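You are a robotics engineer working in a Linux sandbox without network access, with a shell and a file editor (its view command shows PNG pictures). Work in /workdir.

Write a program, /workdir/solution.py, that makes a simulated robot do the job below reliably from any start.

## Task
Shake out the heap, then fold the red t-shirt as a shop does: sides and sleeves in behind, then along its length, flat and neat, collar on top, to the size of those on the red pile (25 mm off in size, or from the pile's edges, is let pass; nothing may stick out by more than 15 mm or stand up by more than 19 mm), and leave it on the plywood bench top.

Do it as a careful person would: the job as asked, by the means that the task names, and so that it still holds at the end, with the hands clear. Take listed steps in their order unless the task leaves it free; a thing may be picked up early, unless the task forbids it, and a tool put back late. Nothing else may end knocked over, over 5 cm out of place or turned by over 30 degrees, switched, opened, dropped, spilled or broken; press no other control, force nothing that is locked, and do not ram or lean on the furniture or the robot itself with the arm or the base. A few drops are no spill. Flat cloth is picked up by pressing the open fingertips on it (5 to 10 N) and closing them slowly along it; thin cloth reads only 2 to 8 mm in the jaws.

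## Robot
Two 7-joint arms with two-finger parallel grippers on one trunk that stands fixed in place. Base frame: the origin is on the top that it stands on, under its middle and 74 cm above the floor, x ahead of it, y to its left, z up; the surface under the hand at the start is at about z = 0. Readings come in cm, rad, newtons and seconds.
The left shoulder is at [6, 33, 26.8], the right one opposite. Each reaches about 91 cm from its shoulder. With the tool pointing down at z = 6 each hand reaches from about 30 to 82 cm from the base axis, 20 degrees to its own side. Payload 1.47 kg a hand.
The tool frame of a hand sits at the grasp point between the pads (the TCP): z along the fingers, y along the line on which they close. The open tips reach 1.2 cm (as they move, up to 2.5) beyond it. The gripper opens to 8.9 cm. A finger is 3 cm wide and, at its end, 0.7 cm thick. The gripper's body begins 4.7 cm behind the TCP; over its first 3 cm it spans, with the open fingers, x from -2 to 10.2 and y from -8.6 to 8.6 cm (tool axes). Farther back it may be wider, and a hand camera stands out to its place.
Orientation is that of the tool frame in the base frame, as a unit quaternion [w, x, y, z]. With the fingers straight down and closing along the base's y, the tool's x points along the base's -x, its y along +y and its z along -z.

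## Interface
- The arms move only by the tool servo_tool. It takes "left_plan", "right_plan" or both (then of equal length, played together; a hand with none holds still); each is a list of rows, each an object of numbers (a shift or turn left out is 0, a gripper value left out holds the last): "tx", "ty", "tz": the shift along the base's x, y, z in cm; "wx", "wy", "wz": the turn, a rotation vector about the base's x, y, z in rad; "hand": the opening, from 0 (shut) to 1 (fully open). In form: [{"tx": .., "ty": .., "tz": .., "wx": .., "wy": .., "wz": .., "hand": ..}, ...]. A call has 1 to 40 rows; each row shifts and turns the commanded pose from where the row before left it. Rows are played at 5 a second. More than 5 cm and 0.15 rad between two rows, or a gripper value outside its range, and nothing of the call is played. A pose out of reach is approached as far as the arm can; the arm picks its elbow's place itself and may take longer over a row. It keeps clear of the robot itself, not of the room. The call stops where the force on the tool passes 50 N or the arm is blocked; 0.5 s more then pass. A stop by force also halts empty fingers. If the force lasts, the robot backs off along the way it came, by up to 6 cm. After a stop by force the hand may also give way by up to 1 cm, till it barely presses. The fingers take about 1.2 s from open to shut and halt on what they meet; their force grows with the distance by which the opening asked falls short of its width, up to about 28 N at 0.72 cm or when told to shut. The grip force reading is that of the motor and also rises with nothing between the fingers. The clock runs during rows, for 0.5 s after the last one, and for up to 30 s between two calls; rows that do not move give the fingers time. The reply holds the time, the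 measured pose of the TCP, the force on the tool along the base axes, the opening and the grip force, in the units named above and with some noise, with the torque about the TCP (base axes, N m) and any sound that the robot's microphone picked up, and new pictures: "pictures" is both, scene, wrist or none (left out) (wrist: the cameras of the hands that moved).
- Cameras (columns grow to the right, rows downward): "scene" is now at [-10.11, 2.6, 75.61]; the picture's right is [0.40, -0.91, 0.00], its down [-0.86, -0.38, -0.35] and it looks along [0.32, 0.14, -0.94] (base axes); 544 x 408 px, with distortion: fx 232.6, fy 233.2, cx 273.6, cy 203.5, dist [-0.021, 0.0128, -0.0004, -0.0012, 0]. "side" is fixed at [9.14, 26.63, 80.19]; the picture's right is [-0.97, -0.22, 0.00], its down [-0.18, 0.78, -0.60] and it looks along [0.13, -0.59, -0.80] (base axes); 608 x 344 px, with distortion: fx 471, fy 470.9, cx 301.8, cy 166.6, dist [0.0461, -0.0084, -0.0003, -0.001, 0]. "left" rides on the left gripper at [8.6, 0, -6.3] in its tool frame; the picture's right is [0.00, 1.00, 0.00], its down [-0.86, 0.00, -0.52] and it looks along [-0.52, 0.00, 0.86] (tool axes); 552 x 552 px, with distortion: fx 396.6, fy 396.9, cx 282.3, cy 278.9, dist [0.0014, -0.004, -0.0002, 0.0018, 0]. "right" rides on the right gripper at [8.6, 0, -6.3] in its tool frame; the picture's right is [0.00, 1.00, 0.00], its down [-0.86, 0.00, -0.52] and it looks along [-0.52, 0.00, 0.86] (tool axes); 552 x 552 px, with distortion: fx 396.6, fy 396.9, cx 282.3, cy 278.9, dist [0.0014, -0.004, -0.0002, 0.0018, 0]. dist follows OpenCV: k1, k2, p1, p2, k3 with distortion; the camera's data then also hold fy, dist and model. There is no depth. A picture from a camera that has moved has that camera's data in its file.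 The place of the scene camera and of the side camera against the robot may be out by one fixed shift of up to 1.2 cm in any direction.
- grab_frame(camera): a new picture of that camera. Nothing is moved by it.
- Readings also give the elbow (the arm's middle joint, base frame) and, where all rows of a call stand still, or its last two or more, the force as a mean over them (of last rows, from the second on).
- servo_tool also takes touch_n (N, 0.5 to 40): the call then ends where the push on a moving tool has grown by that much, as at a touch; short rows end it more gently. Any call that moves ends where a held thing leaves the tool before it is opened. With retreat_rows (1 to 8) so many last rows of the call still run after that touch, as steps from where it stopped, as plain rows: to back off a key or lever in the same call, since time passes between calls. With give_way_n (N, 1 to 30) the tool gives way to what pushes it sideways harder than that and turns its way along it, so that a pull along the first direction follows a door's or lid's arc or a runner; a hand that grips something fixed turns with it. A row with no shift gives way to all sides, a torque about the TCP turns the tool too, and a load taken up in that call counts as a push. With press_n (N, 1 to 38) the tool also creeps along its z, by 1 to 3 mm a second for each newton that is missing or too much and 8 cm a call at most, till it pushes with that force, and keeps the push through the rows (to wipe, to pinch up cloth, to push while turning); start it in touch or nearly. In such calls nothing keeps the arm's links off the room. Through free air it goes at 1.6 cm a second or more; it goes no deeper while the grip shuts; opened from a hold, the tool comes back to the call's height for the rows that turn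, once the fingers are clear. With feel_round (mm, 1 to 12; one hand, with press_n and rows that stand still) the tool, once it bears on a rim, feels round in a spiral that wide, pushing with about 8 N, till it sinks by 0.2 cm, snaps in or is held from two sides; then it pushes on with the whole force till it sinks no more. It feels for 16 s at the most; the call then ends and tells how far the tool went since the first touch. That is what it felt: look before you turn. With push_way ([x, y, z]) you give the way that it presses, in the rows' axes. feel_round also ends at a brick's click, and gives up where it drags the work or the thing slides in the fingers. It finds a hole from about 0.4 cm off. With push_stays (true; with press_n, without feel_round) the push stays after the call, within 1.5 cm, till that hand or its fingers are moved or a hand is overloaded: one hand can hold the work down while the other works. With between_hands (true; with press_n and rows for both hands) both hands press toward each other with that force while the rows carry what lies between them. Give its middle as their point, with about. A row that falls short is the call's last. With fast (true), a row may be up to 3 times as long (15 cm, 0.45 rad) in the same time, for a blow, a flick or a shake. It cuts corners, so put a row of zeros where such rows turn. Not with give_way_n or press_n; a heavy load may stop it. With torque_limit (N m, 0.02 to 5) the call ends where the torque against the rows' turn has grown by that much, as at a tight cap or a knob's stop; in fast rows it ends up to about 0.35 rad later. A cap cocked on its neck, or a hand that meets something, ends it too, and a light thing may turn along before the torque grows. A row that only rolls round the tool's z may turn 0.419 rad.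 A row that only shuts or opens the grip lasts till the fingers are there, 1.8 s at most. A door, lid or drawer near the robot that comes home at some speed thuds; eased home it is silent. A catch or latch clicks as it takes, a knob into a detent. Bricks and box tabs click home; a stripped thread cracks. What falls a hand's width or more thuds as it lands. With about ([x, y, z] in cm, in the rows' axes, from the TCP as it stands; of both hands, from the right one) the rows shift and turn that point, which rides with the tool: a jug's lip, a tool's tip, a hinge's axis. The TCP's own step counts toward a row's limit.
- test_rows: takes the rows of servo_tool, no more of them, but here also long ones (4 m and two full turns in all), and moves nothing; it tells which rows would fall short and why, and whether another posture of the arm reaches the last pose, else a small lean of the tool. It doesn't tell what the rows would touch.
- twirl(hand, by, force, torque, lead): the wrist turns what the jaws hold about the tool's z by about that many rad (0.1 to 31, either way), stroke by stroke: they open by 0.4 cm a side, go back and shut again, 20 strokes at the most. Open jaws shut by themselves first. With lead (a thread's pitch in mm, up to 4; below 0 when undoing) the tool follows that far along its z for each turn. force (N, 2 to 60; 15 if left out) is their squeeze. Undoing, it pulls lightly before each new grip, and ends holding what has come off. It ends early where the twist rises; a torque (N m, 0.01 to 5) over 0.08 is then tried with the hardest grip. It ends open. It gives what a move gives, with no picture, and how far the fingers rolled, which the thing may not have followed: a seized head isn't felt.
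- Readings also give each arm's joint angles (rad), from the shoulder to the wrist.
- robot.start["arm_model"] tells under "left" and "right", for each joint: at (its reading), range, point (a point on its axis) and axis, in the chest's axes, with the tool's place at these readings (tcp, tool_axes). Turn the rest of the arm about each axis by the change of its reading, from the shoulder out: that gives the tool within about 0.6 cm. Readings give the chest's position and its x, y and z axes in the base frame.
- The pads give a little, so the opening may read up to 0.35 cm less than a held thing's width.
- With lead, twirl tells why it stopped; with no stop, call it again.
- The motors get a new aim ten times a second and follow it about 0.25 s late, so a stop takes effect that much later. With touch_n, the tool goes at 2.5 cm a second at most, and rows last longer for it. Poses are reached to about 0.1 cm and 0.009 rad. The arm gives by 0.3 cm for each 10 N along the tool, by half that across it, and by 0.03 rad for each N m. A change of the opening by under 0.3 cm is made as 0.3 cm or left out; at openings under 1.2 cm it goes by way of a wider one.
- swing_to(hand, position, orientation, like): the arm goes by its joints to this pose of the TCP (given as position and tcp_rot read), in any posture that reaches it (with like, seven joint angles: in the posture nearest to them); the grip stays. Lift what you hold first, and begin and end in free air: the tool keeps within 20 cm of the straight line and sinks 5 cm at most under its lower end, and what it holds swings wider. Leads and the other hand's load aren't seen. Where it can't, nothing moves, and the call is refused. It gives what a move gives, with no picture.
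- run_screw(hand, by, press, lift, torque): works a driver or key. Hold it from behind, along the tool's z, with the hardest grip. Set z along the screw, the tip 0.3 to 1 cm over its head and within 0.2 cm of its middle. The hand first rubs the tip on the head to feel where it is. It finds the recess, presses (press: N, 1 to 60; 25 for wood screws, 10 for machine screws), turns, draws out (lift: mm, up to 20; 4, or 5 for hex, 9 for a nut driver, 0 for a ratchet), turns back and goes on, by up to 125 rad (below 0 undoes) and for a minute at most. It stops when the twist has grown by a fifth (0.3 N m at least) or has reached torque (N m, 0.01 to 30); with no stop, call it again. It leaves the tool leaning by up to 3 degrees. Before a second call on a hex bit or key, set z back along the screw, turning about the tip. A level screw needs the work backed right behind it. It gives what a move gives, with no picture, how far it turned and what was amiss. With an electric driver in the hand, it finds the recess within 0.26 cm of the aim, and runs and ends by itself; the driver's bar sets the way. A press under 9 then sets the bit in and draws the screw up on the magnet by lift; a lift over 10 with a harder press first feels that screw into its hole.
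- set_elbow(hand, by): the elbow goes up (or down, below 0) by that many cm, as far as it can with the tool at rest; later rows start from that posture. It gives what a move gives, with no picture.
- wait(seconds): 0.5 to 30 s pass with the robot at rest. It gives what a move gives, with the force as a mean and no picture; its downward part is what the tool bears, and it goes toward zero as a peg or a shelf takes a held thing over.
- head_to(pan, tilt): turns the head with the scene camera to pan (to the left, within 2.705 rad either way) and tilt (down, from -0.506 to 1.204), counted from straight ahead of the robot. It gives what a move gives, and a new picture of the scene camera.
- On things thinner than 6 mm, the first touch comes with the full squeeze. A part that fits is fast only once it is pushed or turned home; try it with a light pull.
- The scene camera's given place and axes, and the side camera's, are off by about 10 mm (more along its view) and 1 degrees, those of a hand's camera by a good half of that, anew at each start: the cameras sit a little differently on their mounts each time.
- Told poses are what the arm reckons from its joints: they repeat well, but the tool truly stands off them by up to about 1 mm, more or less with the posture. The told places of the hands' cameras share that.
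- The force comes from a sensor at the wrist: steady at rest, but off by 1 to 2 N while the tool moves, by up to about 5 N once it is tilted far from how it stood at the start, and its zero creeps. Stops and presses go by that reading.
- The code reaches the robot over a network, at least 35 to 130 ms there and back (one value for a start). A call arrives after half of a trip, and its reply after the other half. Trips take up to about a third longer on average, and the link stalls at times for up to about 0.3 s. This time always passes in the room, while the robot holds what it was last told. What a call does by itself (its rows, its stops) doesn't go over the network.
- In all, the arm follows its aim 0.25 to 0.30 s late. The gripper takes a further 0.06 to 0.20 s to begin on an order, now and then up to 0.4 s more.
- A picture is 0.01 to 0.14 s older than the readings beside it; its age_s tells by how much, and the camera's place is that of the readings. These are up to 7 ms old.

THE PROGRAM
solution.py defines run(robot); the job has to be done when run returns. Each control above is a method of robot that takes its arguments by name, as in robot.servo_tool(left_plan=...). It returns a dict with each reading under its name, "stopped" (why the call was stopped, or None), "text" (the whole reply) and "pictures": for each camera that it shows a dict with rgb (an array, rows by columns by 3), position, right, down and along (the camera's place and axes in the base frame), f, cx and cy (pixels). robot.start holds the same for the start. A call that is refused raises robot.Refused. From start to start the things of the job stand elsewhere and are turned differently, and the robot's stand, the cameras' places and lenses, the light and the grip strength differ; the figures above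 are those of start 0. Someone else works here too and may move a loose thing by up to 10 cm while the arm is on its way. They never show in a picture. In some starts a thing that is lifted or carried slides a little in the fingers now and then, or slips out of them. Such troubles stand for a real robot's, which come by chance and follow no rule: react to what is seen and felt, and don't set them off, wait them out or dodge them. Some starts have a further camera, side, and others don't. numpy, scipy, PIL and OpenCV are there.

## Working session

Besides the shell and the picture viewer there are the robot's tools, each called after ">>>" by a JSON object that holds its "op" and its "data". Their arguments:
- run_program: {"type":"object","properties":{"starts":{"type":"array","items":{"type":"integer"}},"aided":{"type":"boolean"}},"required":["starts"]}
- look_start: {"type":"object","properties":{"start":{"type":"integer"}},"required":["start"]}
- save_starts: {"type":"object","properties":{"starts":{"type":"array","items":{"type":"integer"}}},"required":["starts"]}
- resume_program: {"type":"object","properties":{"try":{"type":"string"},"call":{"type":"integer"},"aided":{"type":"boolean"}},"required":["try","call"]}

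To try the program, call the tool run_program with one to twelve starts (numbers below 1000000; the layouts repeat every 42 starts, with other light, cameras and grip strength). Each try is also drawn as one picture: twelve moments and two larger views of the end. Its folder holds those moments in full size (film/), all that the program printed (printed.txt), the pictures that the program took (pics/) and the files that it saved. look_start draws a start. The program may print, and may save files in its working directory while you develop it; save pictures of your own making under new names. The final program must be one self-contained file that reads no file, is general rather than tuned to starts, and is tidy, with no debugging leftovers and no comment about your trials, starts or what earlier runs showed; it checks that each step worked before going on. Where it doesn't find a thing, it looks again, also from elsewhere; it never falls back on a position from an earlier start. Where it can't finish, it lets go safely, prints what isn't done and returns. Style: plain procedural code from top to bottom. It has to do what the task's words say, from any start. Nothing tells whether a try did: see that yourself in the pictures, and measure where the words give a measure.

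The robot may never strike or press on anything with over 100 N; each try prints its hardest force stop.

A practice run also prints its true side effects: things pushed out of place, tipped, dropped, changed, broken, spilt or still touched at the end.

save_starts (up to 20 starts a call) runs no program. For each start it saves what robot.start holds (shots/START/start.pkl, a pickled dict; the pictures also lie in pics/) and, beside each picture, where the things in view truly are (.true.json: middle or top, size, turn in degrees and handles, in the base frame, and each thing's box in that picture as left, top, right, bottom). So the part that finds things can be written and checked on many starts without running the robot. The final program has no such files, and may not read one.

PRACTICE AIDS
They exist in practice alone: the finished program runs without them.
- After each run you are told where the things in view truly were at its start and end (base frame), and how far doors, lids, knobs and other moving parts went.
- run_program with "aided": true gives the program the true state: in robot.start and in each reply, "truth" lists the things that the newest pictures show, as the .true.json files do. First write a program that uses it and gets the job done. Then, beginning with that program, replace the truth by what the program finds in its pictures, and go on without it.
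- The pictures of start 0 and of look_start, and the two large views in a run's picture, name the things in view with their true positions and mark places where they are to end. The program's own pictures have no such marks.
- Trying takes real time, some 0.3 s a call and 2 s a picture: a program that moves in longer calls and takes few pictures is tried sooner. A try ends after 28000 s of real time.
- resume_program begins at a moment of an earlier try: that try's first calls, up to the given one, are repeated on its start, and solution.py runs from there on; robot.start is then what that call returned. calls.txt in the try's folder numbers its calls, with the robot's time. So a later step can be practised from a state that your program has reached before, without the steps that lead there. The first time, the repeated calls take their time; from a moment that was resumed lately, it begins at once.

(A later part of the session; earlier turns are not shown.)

View /workdir/dev/t.png

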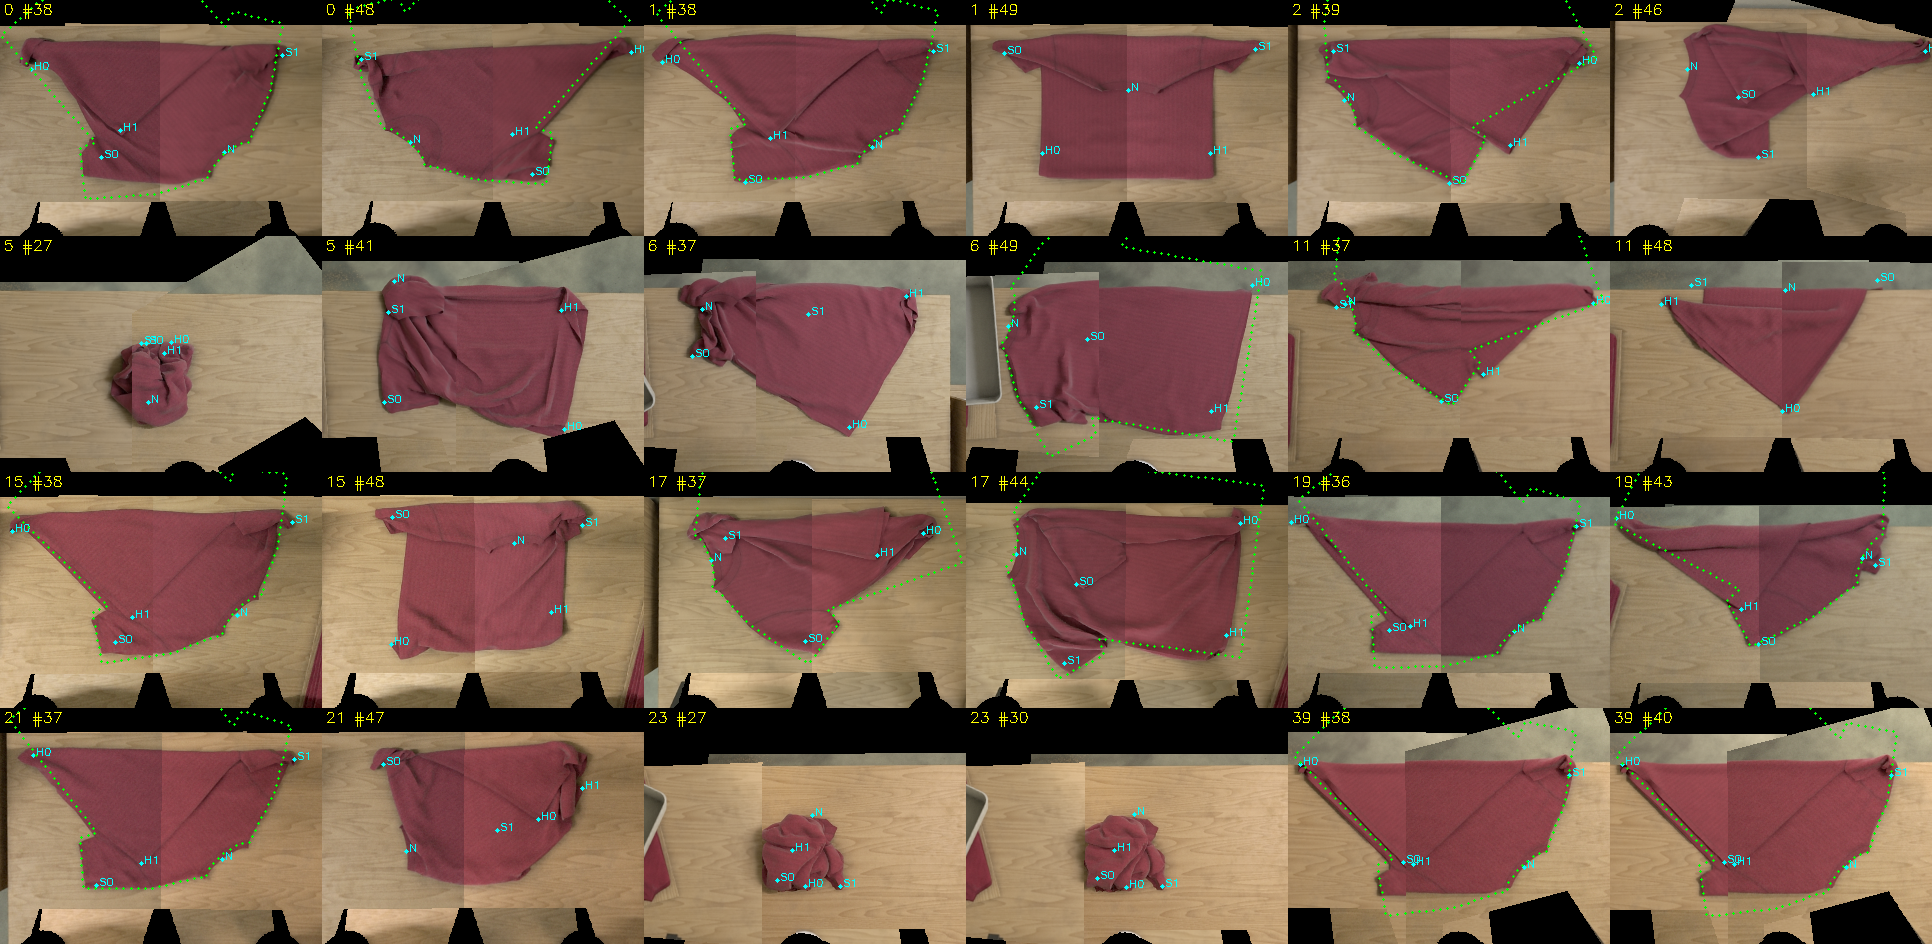

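```bash
cd /workdir; for s in 0 1 2 5 6 11 15 17 19 21 23 39; do echo "== $s"; grep -E '^  (bench|pile|basket \{|work|set down|basket at)|MISHAP' runs/015_start$s/log.txt | cut -c1-230 | sed 's/np.float64//g; s/array//g' | head -9; done; python3 - <<'EOF'
import pickle
s=pickle.load(open('/workdir/shots/1/start.pkl','rb'))
print(s['arm_model']['left']['range'])
EOF
```

```text
== 0
  bench 73.5 [-91.1  47. ] False heap [16.9 -7.   0. ] 1392 pile [ 17.5 -67.6   0. ] 4590 basket [44.2 30.5  0. ]
  pile {'middle': [19.9, -64.8, 0.0], 'axis': [1.0, 0.1, 0.0], 'length': 35.4, 'width': 28.1, 'top': 4.6} 
  basket {'middle': [46.35, 27.38, 0.0], 'axis': [0.87, -0.49, 0.0], 'length': 30.06, 'width': 22.96, 'top': 9.6} 
  work {'free': ([-44.5,  45. ]), 'way': 1, 'size': ((36.87767961964433), (28.331294998648872)), 'middle': (-10.197958374023436), 'side_fold': 65.5, 'last_fold': -4.0} [-44.5   8. ]
  basket at 0.92 [46.6 27.2  0. ] -29.0 [46.3, 27.1, 4.3]
  set down at [ 20.1 -64.7   7.3]
  basket at 0.36 [ 17.6 -63.    7.3] -29.0 [18.3, -63.2, 9.0]
  basket at 0.31 [ 19.1 -65.2   7.3] -29.0 [18.3, -63.2, 9.0]
MISHAP the basket was not seen
== 1
  bench 73.5 [-95.5  42.5] False heap [ 17.6 -11.7   0. ] 1532 pile [ 20.3 -72.1   0. ] 4486 basket [31.3 28.7  0. ]
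  pile {'middle': [21.2, -69.7, 0.0], 'axis': [1.0, 0.1, 0.0], 'length': 35.6, 'width': 28.3, 'top': 2.6} 
  basket {'middle': [34.41, 28.42, 0.0], 'axis': [1.0, 0.07, 0.0], 'length': 30.22, 'width': 23.0, 'top': 8.0} 
  work {'free': ([-50. ,  40.5]), 'way': 1, 'size': ((37.134866395890626), (28.501466476682733)), 'middle': (-11.0), 'side_fold': 65.5, 'last_fold': -4.0} [-50.   13.9]
  basket at 0.87 [33.8 28.4  0. ] 4.0 [34.3, 27.9, 4.3]
  set down at [ 21.2 -69.7   4.7]
  basket at 0.8 [ 21.5 -69.4   4.7] 4.0 [21.8, -69.2, 9.0]
== 2
  bench 74.0 [-96.   41.8] False heap [ 16.5 -11.1   0. ] 1804 pile [ 14.  -71.6   0. ] 4364 basket [29.6 14.9  0. ]
  pile {'middle': [15.8, -68.6, 0.0], 'axis': [1.0, 0.1, 0.0], 'length': 35.3, 'width': 27.9, 'top': 3.8} 
  basket {'middle': [33.31, 14.85, 0.0], 'axis': [1.0, -0.08, 0.0], 'length': 30.18, 'width': 23.11, 'top': 8.8} 
  work {'free': ([-49. ,  39.8]), 'way': 1, 'size': ((36.82239214582175), (28.084488279103542)), 'middle': (-11.0), 'side_fold': 65.5, 'last_fold': -4.0} [-49.    0.1]
  basket at 0.9 [33.3 14.9  0. ] -5.0 [33.4, 15.3, 4.3]
  set down at [ 15.8 -68.7   4.6]
  basket at 0.68 [ 15.9 -68.4   4.6] -7.0 [16.0, -68.4, 8.9]
== 5
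  bench 60.5 [-77.  61.] True heap [ 34.8 -24.7   0. ] 1793 pile [34.7 35.5  0. ] 4259 basket [ 27.3 -59.4   0. ]
  pile {'middle': [35.4, 34.9, 0.0], 'axis': [1.0, 0.1, 0.0], 'length': 35.5, 'width': 28.4, 'top': 3.8} 
  basket {'middle': [26.64, -55.77, 0.0], 'axis': [0.94, 0.34, 0.0], 'length': 29.47, 'width': 22.72, 'top': 8.4} 
  work {'free': ([-75. ,  15.6]), 'way': 1, 'size': ((36.961286819347876), (28.636876998913372)), 'middle': (-18.789102172851564), 'side_fold': (62.0), 'last_fold': (-1.139444
  basket at 0.91 [ 26.8 -55.4   0. ] 20.0 [26.8, -55.6, 4.3]
  set down at [35.4 34.9  4.5]
  basket at 0.71 [35.5 35.6  4.5] 20.0 [35.2, 35.4, 9.0]
MISHAP the fingers did not catch the shirt
MISHAP a move stopped in row 8 (right hand): the held thing left the tool
== 6
  bench 60.5 [-77.  61.] True heap [ 34.2 -24.4   0. ] 1842 pile [37.4 22.6  0. ] 4020 basket [ 27.7 -61.4   0. ]
  pile {'middle': [38.6, 22.2, 0.0], 'axis': [1.0, 0.1, 0.0], 'length': 35.3, 'width': 28.0, 'top': 3.8} 
  basket {'middle': [28.68, -56.35, 0.0], 'axis': [0.87, 0.49, 0.0], 'length': 30.01, 'width': 23.08, 'top': 8.0} 
  work {'free': ([-75.,   3.]), 'way': 1, 'size': ((36.83141596874897), (28.221462871332733)), 'middle': (-31.392899608612062), 'side_fold': (62.0), 'last_fold': (-0.141034287
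  basket at 0.95 [ 28.7 -56.3   0. ] 29.0 [28.5, -57.2, 4.3]
  set down at [38.7 22.3  4.7]
  basket at 0.91 [38.8 22.   4.7] 29.0 [37.9, 22.2, 9.0]
== 11
  bench 60.5 [-47.5  90. ] True heap [35.8  5.8  0. ] 1467 pile [32.4 62.9  0. ] 4385 basket [ 27.  -20.2   0. ]
  pile {'middle': [33.4, 61.7, 0.0], 'axis': [1.0, -0.0, 0.0], 'length': 35.2, 'width': 27.7, 'top': 3.8} 
  basket {'middle': [30.06, -21.01, 0.0], 'axis': [0.98, 0.21, 0.0], 'length': 30.24, 'width': 23.22, 'top': 8.0} 
  work {'free': ([-45.5,  43.7]), 'way': -1, 'size': ((36.715355218126874), (27.930182914904137)), 'middle': (9.323675537109374), 'side_fold': (62.0), 'last_fold': 4.0} [-4.5 43.7]
  basket at 0.91 [ 30.1 -21.    0. ] 12.0 [30.0, -20.6, 4.3]
  set down at [33.5 61.9  4.8]
  basket at 0.9 [34.5 61.2  4.8] 12.0 [33.7, 61.6, 9.0]
MISHAP the shirt was not seen
MISHAP the shirt was not seen
== 15
  bench 74.0 [-94.5  42. ] False heap [ 17.6 -11.1   0. ] 1772 pile [ 17.7 -60.7   0. ] 4219 basket [44.1 19.5  0. ]
  pile {'middle': [18.5, -59.5, 0.0], 'axis': [1.0, -0.2, 0.0], 'length': 35.5, 'width': 28.1, 'top': 2.6} 
  basket {'middle': [45.15, 17.32, 0.0], 'axis': [1.0, -0.07, 0.0], 'length': 29.94, 'width': 22.87, 'top': 8.8} 
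  work {'free': ([-38.1,  40. ]), 'way': 1, 'size': ((36.994236210056485), (28.276897623507278)), 'middle': (-3.731031799316405), 'side_fold': (64.21041032655306), 'last_fold': np.float
  basket at 0.91 [45.5 17.6  0. ] -4.0 [45.0, 17.1, 4.3]
  set down at [ 18.6 -59.5   4.5]
  basket at 0.64 [ 18.4 -58.9   4.5] -4.0 [18.1, -59.0, 9.0]
MISHAP a move stopped in row 14 (left hand): the held thing left the tool
== 17
  bench 69.0 [-94.5  42.3] False heap [ 11.5 -11.1   0. ] 1825 pile [ 12.6 -62.7   0. ] 3853 basket [33.3 19.1  0. ]
  pile {'middle': [12.9, -59.7, 0.0], 'axis': [1.0, -0.3, 0.0], 'length': 35.6, 'width': 28.1, 'top': 3.0} 
  basket {'middle': [36.72, 19.19, 0.0], 'axis': [1.0, -0.06, 0.0], 'length': 30.03, 'width': 22.98, 'top': 8.8} 
  work {'free': ([-37.3,  40.3]), 'way': 1, 'size': ((37.109143620037756), (28.316375041139658)), 'middle': (-2.982199096679686), 'side_fold': (63.39543707637069), 'last_fold': np.float
  basket at 0.95 [36.7 19.5  0. ] -4.0 [36.0, 19.2, 4.3]
  set down at [ 12.9 -59.7   4.6]
  basket at 0.67 [ 12.4 -59.4   4.6] -4.0 [12.5, -59.3, 8.9]
== 19
  bench 61.0 [-47.  91.] True heap [34.6  6.3  0. ] 1545 pile [32.2 64.3  0. ] 4331 basket [ 27.8 -28.9   0. ]
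  pile {'middle': [32.4, 62.6, 0.0], 'axis': [1.0, -0.3, 0.0], 'length': 35.8, 'width': 28.4, 'top': 3.0} 
  basket {'middle': [30.98, -28.73, 0.0], 'axis': [0.94, 0.33, 0.0], 'length': 30.49, 'width': 23.15, 'top': 8.8} 
  work {'free': ([-45. ,  40.2]), 'way': -1, 'size': ((37.31443888079397), (28.563004558048988)), 'middle': (5.852865600585936), 'side_fold': (62.5), 'last_fold': (2.888426719
  basket at 0.84 [ 30.7 -28.8   0. ] 19.0 [30.4, -28.5, 4.3]
  set down at [32.4 62.6  4.7]
  basket at 0.7 [32.3 62.   4.7] 19.0 [32.2, 62.2, 9.0]
== 21
  bench 73.5 [-95.6  46.5] False heap [ 17.2 -11.3   0. ] 1877 pile [ 14.7 -69.7   0. ] 4502 basket [48.9 18.5  0. ]
  pile {'middle': [15.9, -67.6, 0.0], 'axis': [1.0, 0.1, 0.0], 'length': 35.4, 'width': 28.1, 'top': 3.0} 
  basket {'middle': [48.81, 16.0, 0.0], 'axis': [0.98, 0.19, 0.0], 'length': 29.83, 'width': 22.97, 'top': 8.0} 
  work {'free': ([-47.9,  44.5]), 'way': 1, 'size': ((36.944743194180184), (28.338511527774468)), 'middle': (-11.0), 'side_fold': 65.5, 'last_fold': -4.0} [-47.9  -0.1]
  basket at 0.95 [48.8 16.   0. ] 11.0 [48.5, 15.9, 4.3]
  set down at [ 16.  -67.5   4.6]
  basket at 0.84 [ 15.9 -66.9   4.6] 11.0 [15.6, -67.2, 9.0]
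== 23
  bench 60.5 [-87.   46.5] True heap [ 33.7 -33.3   0. ] 1658 pile [37.3 22.3  0. ] 3922 basket [ 26.1 -70.8   0. ]
  pile {'middle': [38.0, 21.8, 0.0], 'axis': [1.0, 0.3, 0.0], 'length': 35.6, 'width': 28.2, 'top': 2.6} 
  basket {'middle': [26.94, -62.57, 0.0], 'axis': [0.9, -0.43, 0.0], 'length': 30.23, 'width': 23.22, 'top': 8.0} 
  work {'free': ([-85. ,  -0.5]), 'way': 1, 'size': ((37.063170647377966), (28.404150382226003)), 'middle': (-34.8315673828125), 'side_fold': (62.0), 'last_fold': -4.0} [-43.6  -0.5]
  basket at 0.95 [ 26.9 -62.6   0. ] -25.0 [27.4, -63.3, 4.3]
  set down at [38.  21.9  4.8]
  basket at 0.71 [39.3 21.9  4.8] -25.0 [38.7, 21.8, 8.9]
MISHAP the left arm has no room
MISHAP the left arm has no room
== 39
  bench 60.0 [-77.   60.5] True heap [ 34.3 -23.2   0. ] 1620 pile [37.  32.6  0. ] 4276 basket [ 26.1 -63.2   0. ]
  pile {'middle': [37.2, 31.7, 0.0], 'axis': [1.0, -0.0, 0.0], 'length': 35.3, 'width': 28.1, 'top': 4.2} 
  basket {'middle': [25.95, -59.74, 0.0], 'axis': [0.98, 0.19, 0.0], 'length': 30.05, 'width': 23.27, 'top': 7.6} 
  work {'free': ([-75. ,  12.9]), 'way': 1, 'size': ((36.824745162391544), (28.263458758973577)), 'middle': (-21.48943099975586), 'side_fold': (61.5), 'last_fold': -4.0} [-43.5  12.9]
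  basket at 0.92 [ 25.9 -59.4   0. ] 11.0 [26.0, -59.7, 4.3]
  set down at [37.3 31.7  4.7]
  basket at 0.77 [36.4 33.   4.7] 11.0 [37.2, 31.9, 9.0]
MISHAP a hand did not get down to the shirt
MISHAP a hand did not get down to the shirt
[[-3.05433, 3.05433], [-2.02458, 2.05949], [-3.05433, 3.05433], [-0.05236, 3.15905], [-3.05433, 3.05433], [-1.65806, 3.10669], [-3.05433, 3.05433]]
```

```bash
cd /workdir; cat dev/mock.py | head -120; cat dev/patch_survey.py
```

```text
"""joint-level mock: python3 dev/mock.py START [patch.py]  (catches exceptions, reports near hits)"""
import pickle, os, copy, sys, json, glob
src=open(os.environ.get('SOL','/workdir/solution.py')).read(); os.makedirs('/tmp/mock',exist_ok=True); os.chdir('/tmp/mock')
if os.path.exists('log.txt'): os.remove('log.txt')
exec(src)
PULL=float(os.environ.get('PULL',0.0))
def _rodr(axis, a):
    x, y, z = axis
    K = np.array([[0, -z, y], [z, 0, -x], [-y, x, 0]])
    return np.eye(3) + np.sin(a) * K + (1 - np.cos(a)) * K @ K
def _fk(m, q):
    R, t = np.eye(3), np.array([0, 0, 26.8]); pts, axes = [], []
    for k in range(7):
        p, a = np.array(m['point'][k]), np.array(m['axis'][k]); a = a / np.linalg.norm(a)
        pts.append(R @ p + t); axes.append(R @ a)
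        Q = _rodr(a, q[k] - m['at'][k]); t = t + R @ (p - Q @ p); R = R @ Q
    return R @ np.array(m['tcp']) + t, R @ np.array(m['tool_axes']).T, np.array(pts), np.array(axes)
def _ik(m,q,p,R,n=4,pull=0):
    lim=np.array(m['range'])
    for it in range(n):
        pp,RR,pts,axes=_fk(m,q)
        e=np.r_[p-pp,30*Rotation.from_matrix(R@RR.T).as_rotvec()]
        J=np.r_[np.cross(axes,pp-pts).T,30*axes.T]
        dq=J.T@np.linalg.solve(J@J.T+1*np.eye(6),e)
        if pull and it==0:
            nv=np.linalg.svd(J)[2][-1]; dq=dq-pull*nv*(nv@((q-lim.mean(1))/(lim[:,1]-lim[:,0])**2*37))
        q=np.clip(q+dq*min(1,0.3/(np.abs(dq).max()+1e-9)),lim[:,0]+.02,lim[:,1]-.02)
    pp,RR,pts,axes=_fk(m,q)
    return q,np.linalg.norm(np.r_[p-pp,30*Rotation.from_matrix(R@RR.T).as_rotvec()]),pts
class M:
    class Refused(Exception): pass
    def __init__(s,i):
        s.start=pickle.load(open(f'/workdir/shots/{i}/start.pkl','rb'))
        th={}
        for f in glob.glob(f'/workdir/shots/{i}/pics/*.true.json'):
            for t in json.load(open(f))['things']: th[t['name']]=t
        b=th['plywood bench top']['top']; s.bench=b
        if not any(k.startswith('folded') for k in th):
            th['folded']={'name':'folded','centre':[20,b[1]-40,3.7] if b[0]>25 else [36,b[1]+34,3.7],'yaw':90,'size':[28.6,37.2,2]}
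        s.start['truth']=list(th.values()); s.th=th
        s.r=copy.deepcopy(s.start); s.m=s.start['arm_model']; s.B=b[0]<25
    def out(s): return s.r
    def put(s,h,p,R,q=None):
        x,y,z,w=Rotation.from_matrix(R).as_quat()
        s.r[h+'_position']=np.round(p,2).tolist(); s.r[h+'_tcp_rot']=[w,x,y,z]
        q,e,pts=_ik(s.m[h],np.array(s.r[h+'_joint angles'] if q is None else q),np.array(p),R,4,PULL)
        s.r[h+'_joint angles']=q.tolist(); s.r[h+'_elbow']=pts[3].tolist()
        return e,pts
    def get(s,h):
        w,x,y,z=s.r[h+'_tcp_rot']; return np.array(s.r[h+'_position']),Rotation.from_quat([x,y,z,w]).as_matrix()
    def swing_to(s,hand,position,orientation,like=None):
        w,x,y,z=orientation; s.put(hand,position,Rotation.from_quat([x,y,z,w]).as_matrix(),like); s.r['clock']+=3.5; return s.out()
    def set_elbow(s,hand,by):
        p,R=s.get(hand); m=s.m[hand]; q=np.array(s.r[hand+'_joint angles']); z0=_fk(m,q)[2][3][2]
        for it in range(100):
            pp,RR,pts,axes=_fk(m,q); nv=np.linalg.svd(np.r_[np.cross(axes,pp-pts).T,30*axes.T])[2][-1]
            c=[_ik(m,q+d*nv,p,R) for d in (-.05,.05)]; b=max(c,key=lambda c:c[2][3][2])
            if b[2][3][2]<pts[3][2]+0.02 or pts[3][2]>z0+by: break
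            q=b[0]
        s.put(hand,p,R,q); s.r['clock']+=1.5; return s.out()
    def head_to(s,**k): s.r['clock']+=1.3; return s.out()
    def wait(s,**k): return s.out()
    def grab_frame(s,camera): return s.out()
    def servo_tool(s,left_plan=None,right_plan=None,fast=False,**k):
        plans={h:pl for h,pl in (('left',left_plan),('right',right_plan)) if pl}
        n=len(left_plan or right_plan); assert 1<=n<=40
        assert not (fast and 'press_n' in k)
        bad={}
        def warn(key,v,i):
            if v>0 and v>bad.get(key,(0,0))[0]: bad[key]=(round(float(v),1),i)
        for i in range(n):
            balls={}
            for h in HANDS:
                p,R=s.get(h)
                if h in plans:
                    row=plans[h][i]
                    d=np.array([row.get(a,0) for a in('tx','ty','tz')]);w=np.array([row.get(a,0) for a in('wx','wy','wz')])
                    assert np.linalg.norm(d)<=(15 if fast else 5) and np.linalg.norm(w)<=(.45 if fast else .15),(d,w)
                    s.put(h,p+d/2,Rotation.from_rotvec(w/2).as_matrix()@R)
                    p,R=p+d,Rotation.from_rotvec(w).as_matrix()@R
                    e,pts=s.put(h,p,R); warn(h+' short',e-1,i)
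                    if 'hand' in row:
                        assert 0<=row['hand']<=1
                        s.r[h+'_grip_width']=max(row['hand']*8.88,0.4); s.r[h+'_grasp_force']=25 if row['hand']<0.04 else 0
                else: pts=_fk(s.m[h],np.array(s.r[h+'_joint angles']))[2]
                sh,el,wr=np.array([6,33*SIDE[h],26.8]),pts[3],pts[5]
                B=np.r_[[sh+t*(el-sh) for t in (.3,.65,1)],[el+t*(wr-el) for t in (.35,.7,1)],p+HAND_BALLS@R.T]
                balls[h]=B; rad=BALL_RADII[-len(B):]
                if s.B: warn(h+' backwall',-10.5-el[0],i); warn(h+' sidewall',(B[:,1]+rad+1).max()-(s.bench[1]+69),i)
                else: warn(h+' farwall',(B[:,0]+rad).max()-(s.bench[0]+39),i); warn(h+' sidewall',(s.bench[1]-69)-(B[:,1]-rad-1).min(),i)
                warn(h+' table',(rad-B[:,2]).max(),i); warn(h+' j7',abs(s.r[h+'_joint angles'][6])-2.9,i)
            warn('arms',-(np.linalg.norm(balls['left'][:,None]-balls['right'],axis=-1)-rad[:,None]-rad).min(),i)
        s.r['clock']=round(s.r['clock']+0.2*n+0.6,1)
        if bad: log('  !!',bad,'of',n)
        return s.out()
if __name__=='__main__':
    ROBOT=M(int(sys.argv[1]))
    if len(sys.argv)>2: exec(open(sys.argv[2]).read())
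    run(ROBOT)
def _rect(t,top):
    c=np.array(t['centre'][:2]); a=np.radians(t['yaw']); u=np.array([np.cos(a),np.sin(a)]); v=np.array([-u[1],u[0]])
    P=np.array([c+i*t['size'][0]/2*u+j*t['size'][1]/2*v for i in(-1,1) for j in(-1,1)])
    return dict(rectangle(P),top=top)
_b=_rect(truth_of:=next(t for k,t in ROBOT.th.items() if k.startswith('washing')),8.5) if any(k.startswith('washing') for k in ROBOT.th) else _rect({'centre':[40,22,0],'yaw':5,'size':[30,23]},8.5)
_p=_rect(next(t for k,t in ROBOT.th.items() if k.startswith('folded')),4.7)
def find_things(pictures):
    b=ROBOT.bench; ROOM.update(far=b[0]+39,ends=np.array([b[1]-69,b[1]+69]),open_ahead=ROBOT.B)
    ROOM["low"][1], ROOM["high"][1] = ROOM['ends']; ROOM["high"][0] = ROOM['far'] + (40 if ROBOT.B else -0.5)
    c=np.array(ROBOT.th['red t-shirt']['centre'])
    return np.array([c+[-12,-12,0],c+[12,12,0]]),np.c_[_p['corners'],[0]*4],np.c_[_b['corners'],[0]*4]
def top_of(pictures,quality,near,heights):
    if quality is red: return _p
    if len(heights)>1: return _b
    d=_p['middle']-_b['middle']; return dict(_b,middle=_p['middle'],corners=_b['corners']+d[:2],top=13.2)
```

```bash
cd /workdir; python3 - <<'EOF'
import pickle,glob,numpy as np
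for d in sorted(glob.glob('runs/0*/calls.pkl')):
    calls=[]
    with open(d,'rb') as f:
        while True:
            try: calls.append(pickle.load(f))
            except Exception: break
    for k,r in enumerate(calls):
        if r.get('stopped') and 'left the tool' in r['stopped']:
            h='left' if 'left hand' in r['stopped'] else 'right'
            print(d[5:-10],k,r['tag'],r['stopped'][:30],[(c.get(h+'_grip_width'),c.get(h+'_grasp_force')) for c in calls[k-3:k+1]])
# forces after pinches
F=[]
for d in sorted(glob.glob('runs/01[25]*/calls.pkl')):
    calls=[]
    with open(d,'rb') as f:
        while True:
            try: calls.append(pickle.load(f))
            except Exception: break
    for k,r in enumerate(calls):
        a=r.get('args') or {}
        if 'press_n' in a:
            for h in('left','right'):
                if h+'_plan' in a: F.append((r[h+'_grip_width'],r[h+'_grasp_force'],round(r['clock']-calls[k-1]['clock'],1)))
print(sorted(F))
EOF
```

```text
010_start5 14 21rows carry_basket stopped in row 7 (right hand): [(4.93, 0.0), (4.93, 0.2), (0.38, 21.9), (0.0, 18.3)]
015_start0 92 24rows carry_basket<move_basket stopped in row 18 (right hand) [(4.99, 0.0), (4.99, 0.1), (0.41, 26.2), (0.0, 22.8)]
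015_start15 74 24rows shake<turn_over stopped in row 14 (left hand): [(0.4, 8.8), (0.48, 3.7), (0.48, 2.8), (0.0, 13.9)]
015_start5 54 39rows look_at<take_lowest<shake_out stopped in row 8 (right hand): [(3.49, 0.0), (4.48, 0.0), (0.13, 22.9), (0.0, 18.8)]
[(0.0, 11.9, 2.0), (0.0, 12.3, 2.2), (0.0, 16.9, 2.1), (0.0, 17.7, 2.2), (0.0, 18.1, 2.4), (0.0, 22.1, 2.4), (0.0, 22.7, 2.3), (0.13, 22.9, 3.0), (0.19, 28.2, 3.7), (0.22, 27.8, 3.1), (0.23, 26.7, 3.0), (0.23, 27.1, 3.3), (0.24, 27.5, 5.1), (0.27, 5.1, 6.2), (0.27, 9.0, 6.2), (0.27, 20.9, 3.0), (0.28, 23.1, 3.2), (0.29, 10.6, 6.3), (0.29, 22.6, 3.4), (0.31, 9.7, 6.3), (0.31, 22.7, 3.3), (0.31, 27.7, 3.7), (0.31, 27.9, 6.7), (0.32, 27.8, 3.1), (0.33, 26.3, 3.2), (0.34, 26.3, 3.0), (0.34, 26.7, 3.0), (0.34, 27.0, 3.0), (0.35, 21.9, 3.6), (0.35, 22.5, 6.3), (0.35, 22.6, 3.6), (0.35, 23.1, 2.8), (0.35, 25.4, 3.0), (0.36, 6.5, 6.2), (0.36, 7.4, 6.7), (0.36, 9.0, 6.7), (0.36, 21.1, 2.6), (0.36, 22.4, 3.1), (0.36, 27.3, 2.9), (0.36, 27.6, 3.1), (0.36, 27.8, 3.2), (0.36, 27.9, 3.3), (0.36, 27.9, 3.5), (0.36, 28.0, 3.0), (0.36, 28.0, 3.2), (0.36, 28.0, 3.2), (0.36, 28.1, 3.3), (0.36, 28.4, 3.0), (0.36, 28.4, 3.1), (0.38, 22.7, 3.2), (0.38, 23.0, 3.4), (0.39, 5.8, 6.3), (0.39, 23.0, 2.8), (0.39, 23.2, 3.3), (0.4, 8.8, 6.2), (0.4, 15.4, 2.8), (0.4, 25.9, 2.8), (0.4, 27.5, 2.9), (0.4, 27.6, 2.3), (0.4, 28.0, 3.0), (0.4, 28.0, 3.3), (0.4, 28.1, 3.1), (0.4, 28.2, 3.1), (0.4, 28.4, 3.3), (0.41, 8.0, 6.7), (0.41, 21.6, 3.2), (0.41, 21.6, 3.4), (0.41, 21.7, 3.6), (0.41, 21.9, 3.3), (0.41, 27.5, 6.3), (0.41, 27.6, 3.4), (0.41, 27.7, 3.3), (0.41, 27.8, 6.2), (0.41, 28.0, 5.1), (0.41, 28.0, 6.7), (0.41, 28.1, 3.3), (0.41, 28.1, 3.5), (0.42, 26.1, 3.3), (0.42, 26.7, 2.6), (0.42, 26.7, 3.2), (0.43, 4.9, 6.2), (0.43, 5.3, 6.2), (0.43, 7.2, 6.3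), (0.43, 14.2, 2.6), (0.43, 21.7, 6.3), (0.43, 27.3, 3.1), (0.43, 27.7, 2.7), (0.43, 27.7, 3.2), (0.43, 27.7, 3.3), (0.43, 27.8, 2.4), (0.43, 27.8, 3.1), (0.43, 27.9, 3.3), (0.43, 28.1, 2.9), (0.43, 28.3, 3.3), (0.43, 28.3, 3.3), (0.43, 28.4, 3.1), (0.44, 17.5, 2.8), (0.44, 25.3, 3.0), (0.44, 26.4, 3.3), (0.44, 27.6, 3.1), (0.44, 28.1, 3.4), (0.45, 6.1, 6.2), (0.45, 7.3, 6.2), (0.45, 21.4, 2.5), (0.45, 22.6, 2.9), (0.45, 23.0, 3.0), (0.45, 23.0, 3.2), (0.45, 23.2, 3.2), (0.46, 4.2, 6.3), (0.46, 7.6, 6.2), (0.46, 16.6, 3.3), (0.46, 26.6, 2.4), (0.46, 26.8, 3.0), (0.47, 5.0, 6.2), (0.47, 5.3, 6.3), (0.47, 27.6, 3.1), (0.47, 27.8, 3.3), (0.47, 28.2, 6.2), (0.48, 3.3, 6.3), (0.48, 3.8, 6.3), (0.48, 4.2, 6.2), (0.48, 7.1, 6.2), (0.48, 15.0, 6.3), (0.48, 16.9, 3.2), (0.48, 16.9, 3.2), (0.48, 18.3, 3.1), (0.48, 21.1, 2.9), (0.48, 21.4, 3.8), (0.48, 22.8, 2.7), (0.48, 26.0, 2.6), (0.48, 27.9, 3.1), (0.48, 28.0, 3.3), (0.49, 6.9, 6.3), (0.49, 21.5, 2.6), (0.5, 27.6, 2.9), (0.5, 28.2, 3.1), (0.51, 15.2, 2.8), (0.52, 3.3, 6.7), (0.52, 4.2, 6.2), (0.52, 7.1, 6.3), (0.52, 14.6, 3.1), (0.53, 4.1, 6.3), (0.53, 22.4, 3.0), (0.53, 26.1, 3.2), (0.53, 27.8, 2.7), (0.55, 4.1, 6.3), (0.55, 19.9, 6.3), (0.56, 14.0, 3.6), (0.56, 14.5, 2.9), (0.59, 10.0, 6.3), (0.59, 12.8, 3.0), (0.59, 15.5, 3.4), (0.6, 12.1, 6.3), (0.6, 12.7, 6.2), (0.61, 5.5, 6.3), (0.61, 9.9, 6.3), (0.61, 11.6, 6.3), (0.61, 12.4, 6.2), (0.61, 19.1, 3.1), (0.63, 7.1, 6.3), (0.63, 11.6, 2.9), (0.64, 10.4, 6.2), (0.64, 10.7, 6.2), (0.64, 11.8, 6.2), (0.64, 12.5, 2.7), (0.64, 14.0, 3.0), (0.64, 15.1, 3.0), (0.64, 15.9, 2.6), (0.64, 16.4, 3.0), (0.64, 18.2, 2.7), (0.65, 8.2, 6.3), (0.65, 10.2, 6.3), (0.65, 10.3, 6.1), (0.65, 12.8, 6.3), (0.65, 19.1, 2.6), (0.65, 22.2, 2.7), (0.67, 8.8, 6.3), (0.67, 12.1, 6.2), (0.67, 13.0, 2.8),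 (0.67, 15.3, 6.2), (0.68, 7.6, 6.3), (0.68, 8.8, 6.2), (0.68, 10.4, 6.2), (0.68, 11.2, 6.2), (0.68, 17.2, 2.7), (0.68, 21.0, 6.2), (0.68, 22.9, 3.1), (0.69, 9.9, 6.3), (0.7, 7.4, 6.2), (0.7, 21.5, 3.6), (0.72, 10.8, 6.2), (0.72, 11.1, 6.3), (0.72, 13.5, 2.7), (0.72, 14.6, 2.7), (0.72, 15.4, 2.6), (0.72, 15.7, 3.4), (0.72, 17.0, 3.3), (0.72, 22.4, 3.3), (0.72, 24.0, 3.1), (0.73, 15.9, 3.4), (0.73, 16.3, 2.8), (0.73, 19.6, 3.2), (0.76, 20.1, 3.0), (0.76, 23.1, 3.3), (0.76, 24.6, 3.2), (0.76, 24.9, 3.4), (0.77, 11.8, 6.2), (0.77, 16.6, 2.9), (0.77, 19.6, 2.7), (0.77, 23.0, 3.4), (0.79, 9.9, 6.3), (0.79, 19.2, 3.5), (0.79, 21.7, 3.3), (0.8, 17.5, 3.0), (0.8, 22.1, 3.0), (0.81, 16.2, 2.7), (0.81, 18.1, 2.6), (0.83, 16.4, 3.2), (0.83, 23.7, 2.9), (0.88, 21.7, 3.3), (0.91, 27.1, 3.1), (0.92, 21.7, 3.2), (0.92, 22.1, 3.0), (0.95, 20.2, 3.0), (0.96, 27.6, 3.7), (0.97, 24.6, 2.5), (1.02, 21.8, 3.8), (1.03, 27.7, 3.1), (1.04, 20.5, 3.2), (1.04, 22.4, 3.7), (1.07, 21.8, 3.0), (1.12, 21.7, 3.0), (1.13, 22.0, 3.6), (1.23, 21.0, 3.4)]
```

```bash
cd /workdir; cp -r dev/p dev/p_015; cp dev/x_full.py dev/p_015/x_full.py; cp dev/patch_full.py dev/p_015/
python3 - <<'EOF'
import pickle
calls=[]
with open('/workdir/runs/015_start0/calls.pkl','rb') as f:
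    while True:
        try: calls.append(pickle.load(f))
        except Exception: break
for n in (72,79):
    for t in calls[n]['truth']: print(n,t)
EOF
cat runs/015_start0/printed.txt | tail -12 | cut -c1-400
```

```text
72 {'name': 'plywood bench top', 'top': [34.0, -22.0, 0.0], 'size': [138.0, 78.0], 'yaw': -90.0}
72 {'name': 'red t-shirt', 'centre': [49.3, -8.4, 0.7], 'corners': [[36.1, 21.2, 1.0], [36.4, -44.7, 0.4], [65.9, -44.1, 0.2], [64.0, 20.4, 1.5]], 'top_z': 3.0, 'own_corners': [[59.2, -45.1, 0.7], [43.1, -44.8, 1.6], [38.5, 10.2, 1.6], [46.1, 9.2, 0.6]], 'lies_open': 0.56, 'neck': [48.4, 22.4, 0.2]}
79 {'name': 'plywood bench top', 'top': [34.0, -22.0, 0.0], 'size': [138.0, 78.0], 'yaw': -90.0}
79 {'name': 'red t-shirt', 'centre': [50.8, -23.9, 1.2], 'corners': [[37.0, -9.1, 1.1], [37.7, -40.3, 0.2], [67.4, -40.9, 0.2], [66.3, -9.2, 2.1]], 'top_z': 6.3, 'own_corners': [[60.8, -41.5, 0.7], [44.8, -40.6, 1.6], [40.8, -22.4, 0.9], [47.6, -27.3, 0.7]], 'lies_open': 0.28, 'neck': [50.3, -34.1, 2.0]}
Trying again: the basket was not seen
Trying again: a move stopped in row 18 (right hand): the held thing left the tool
```

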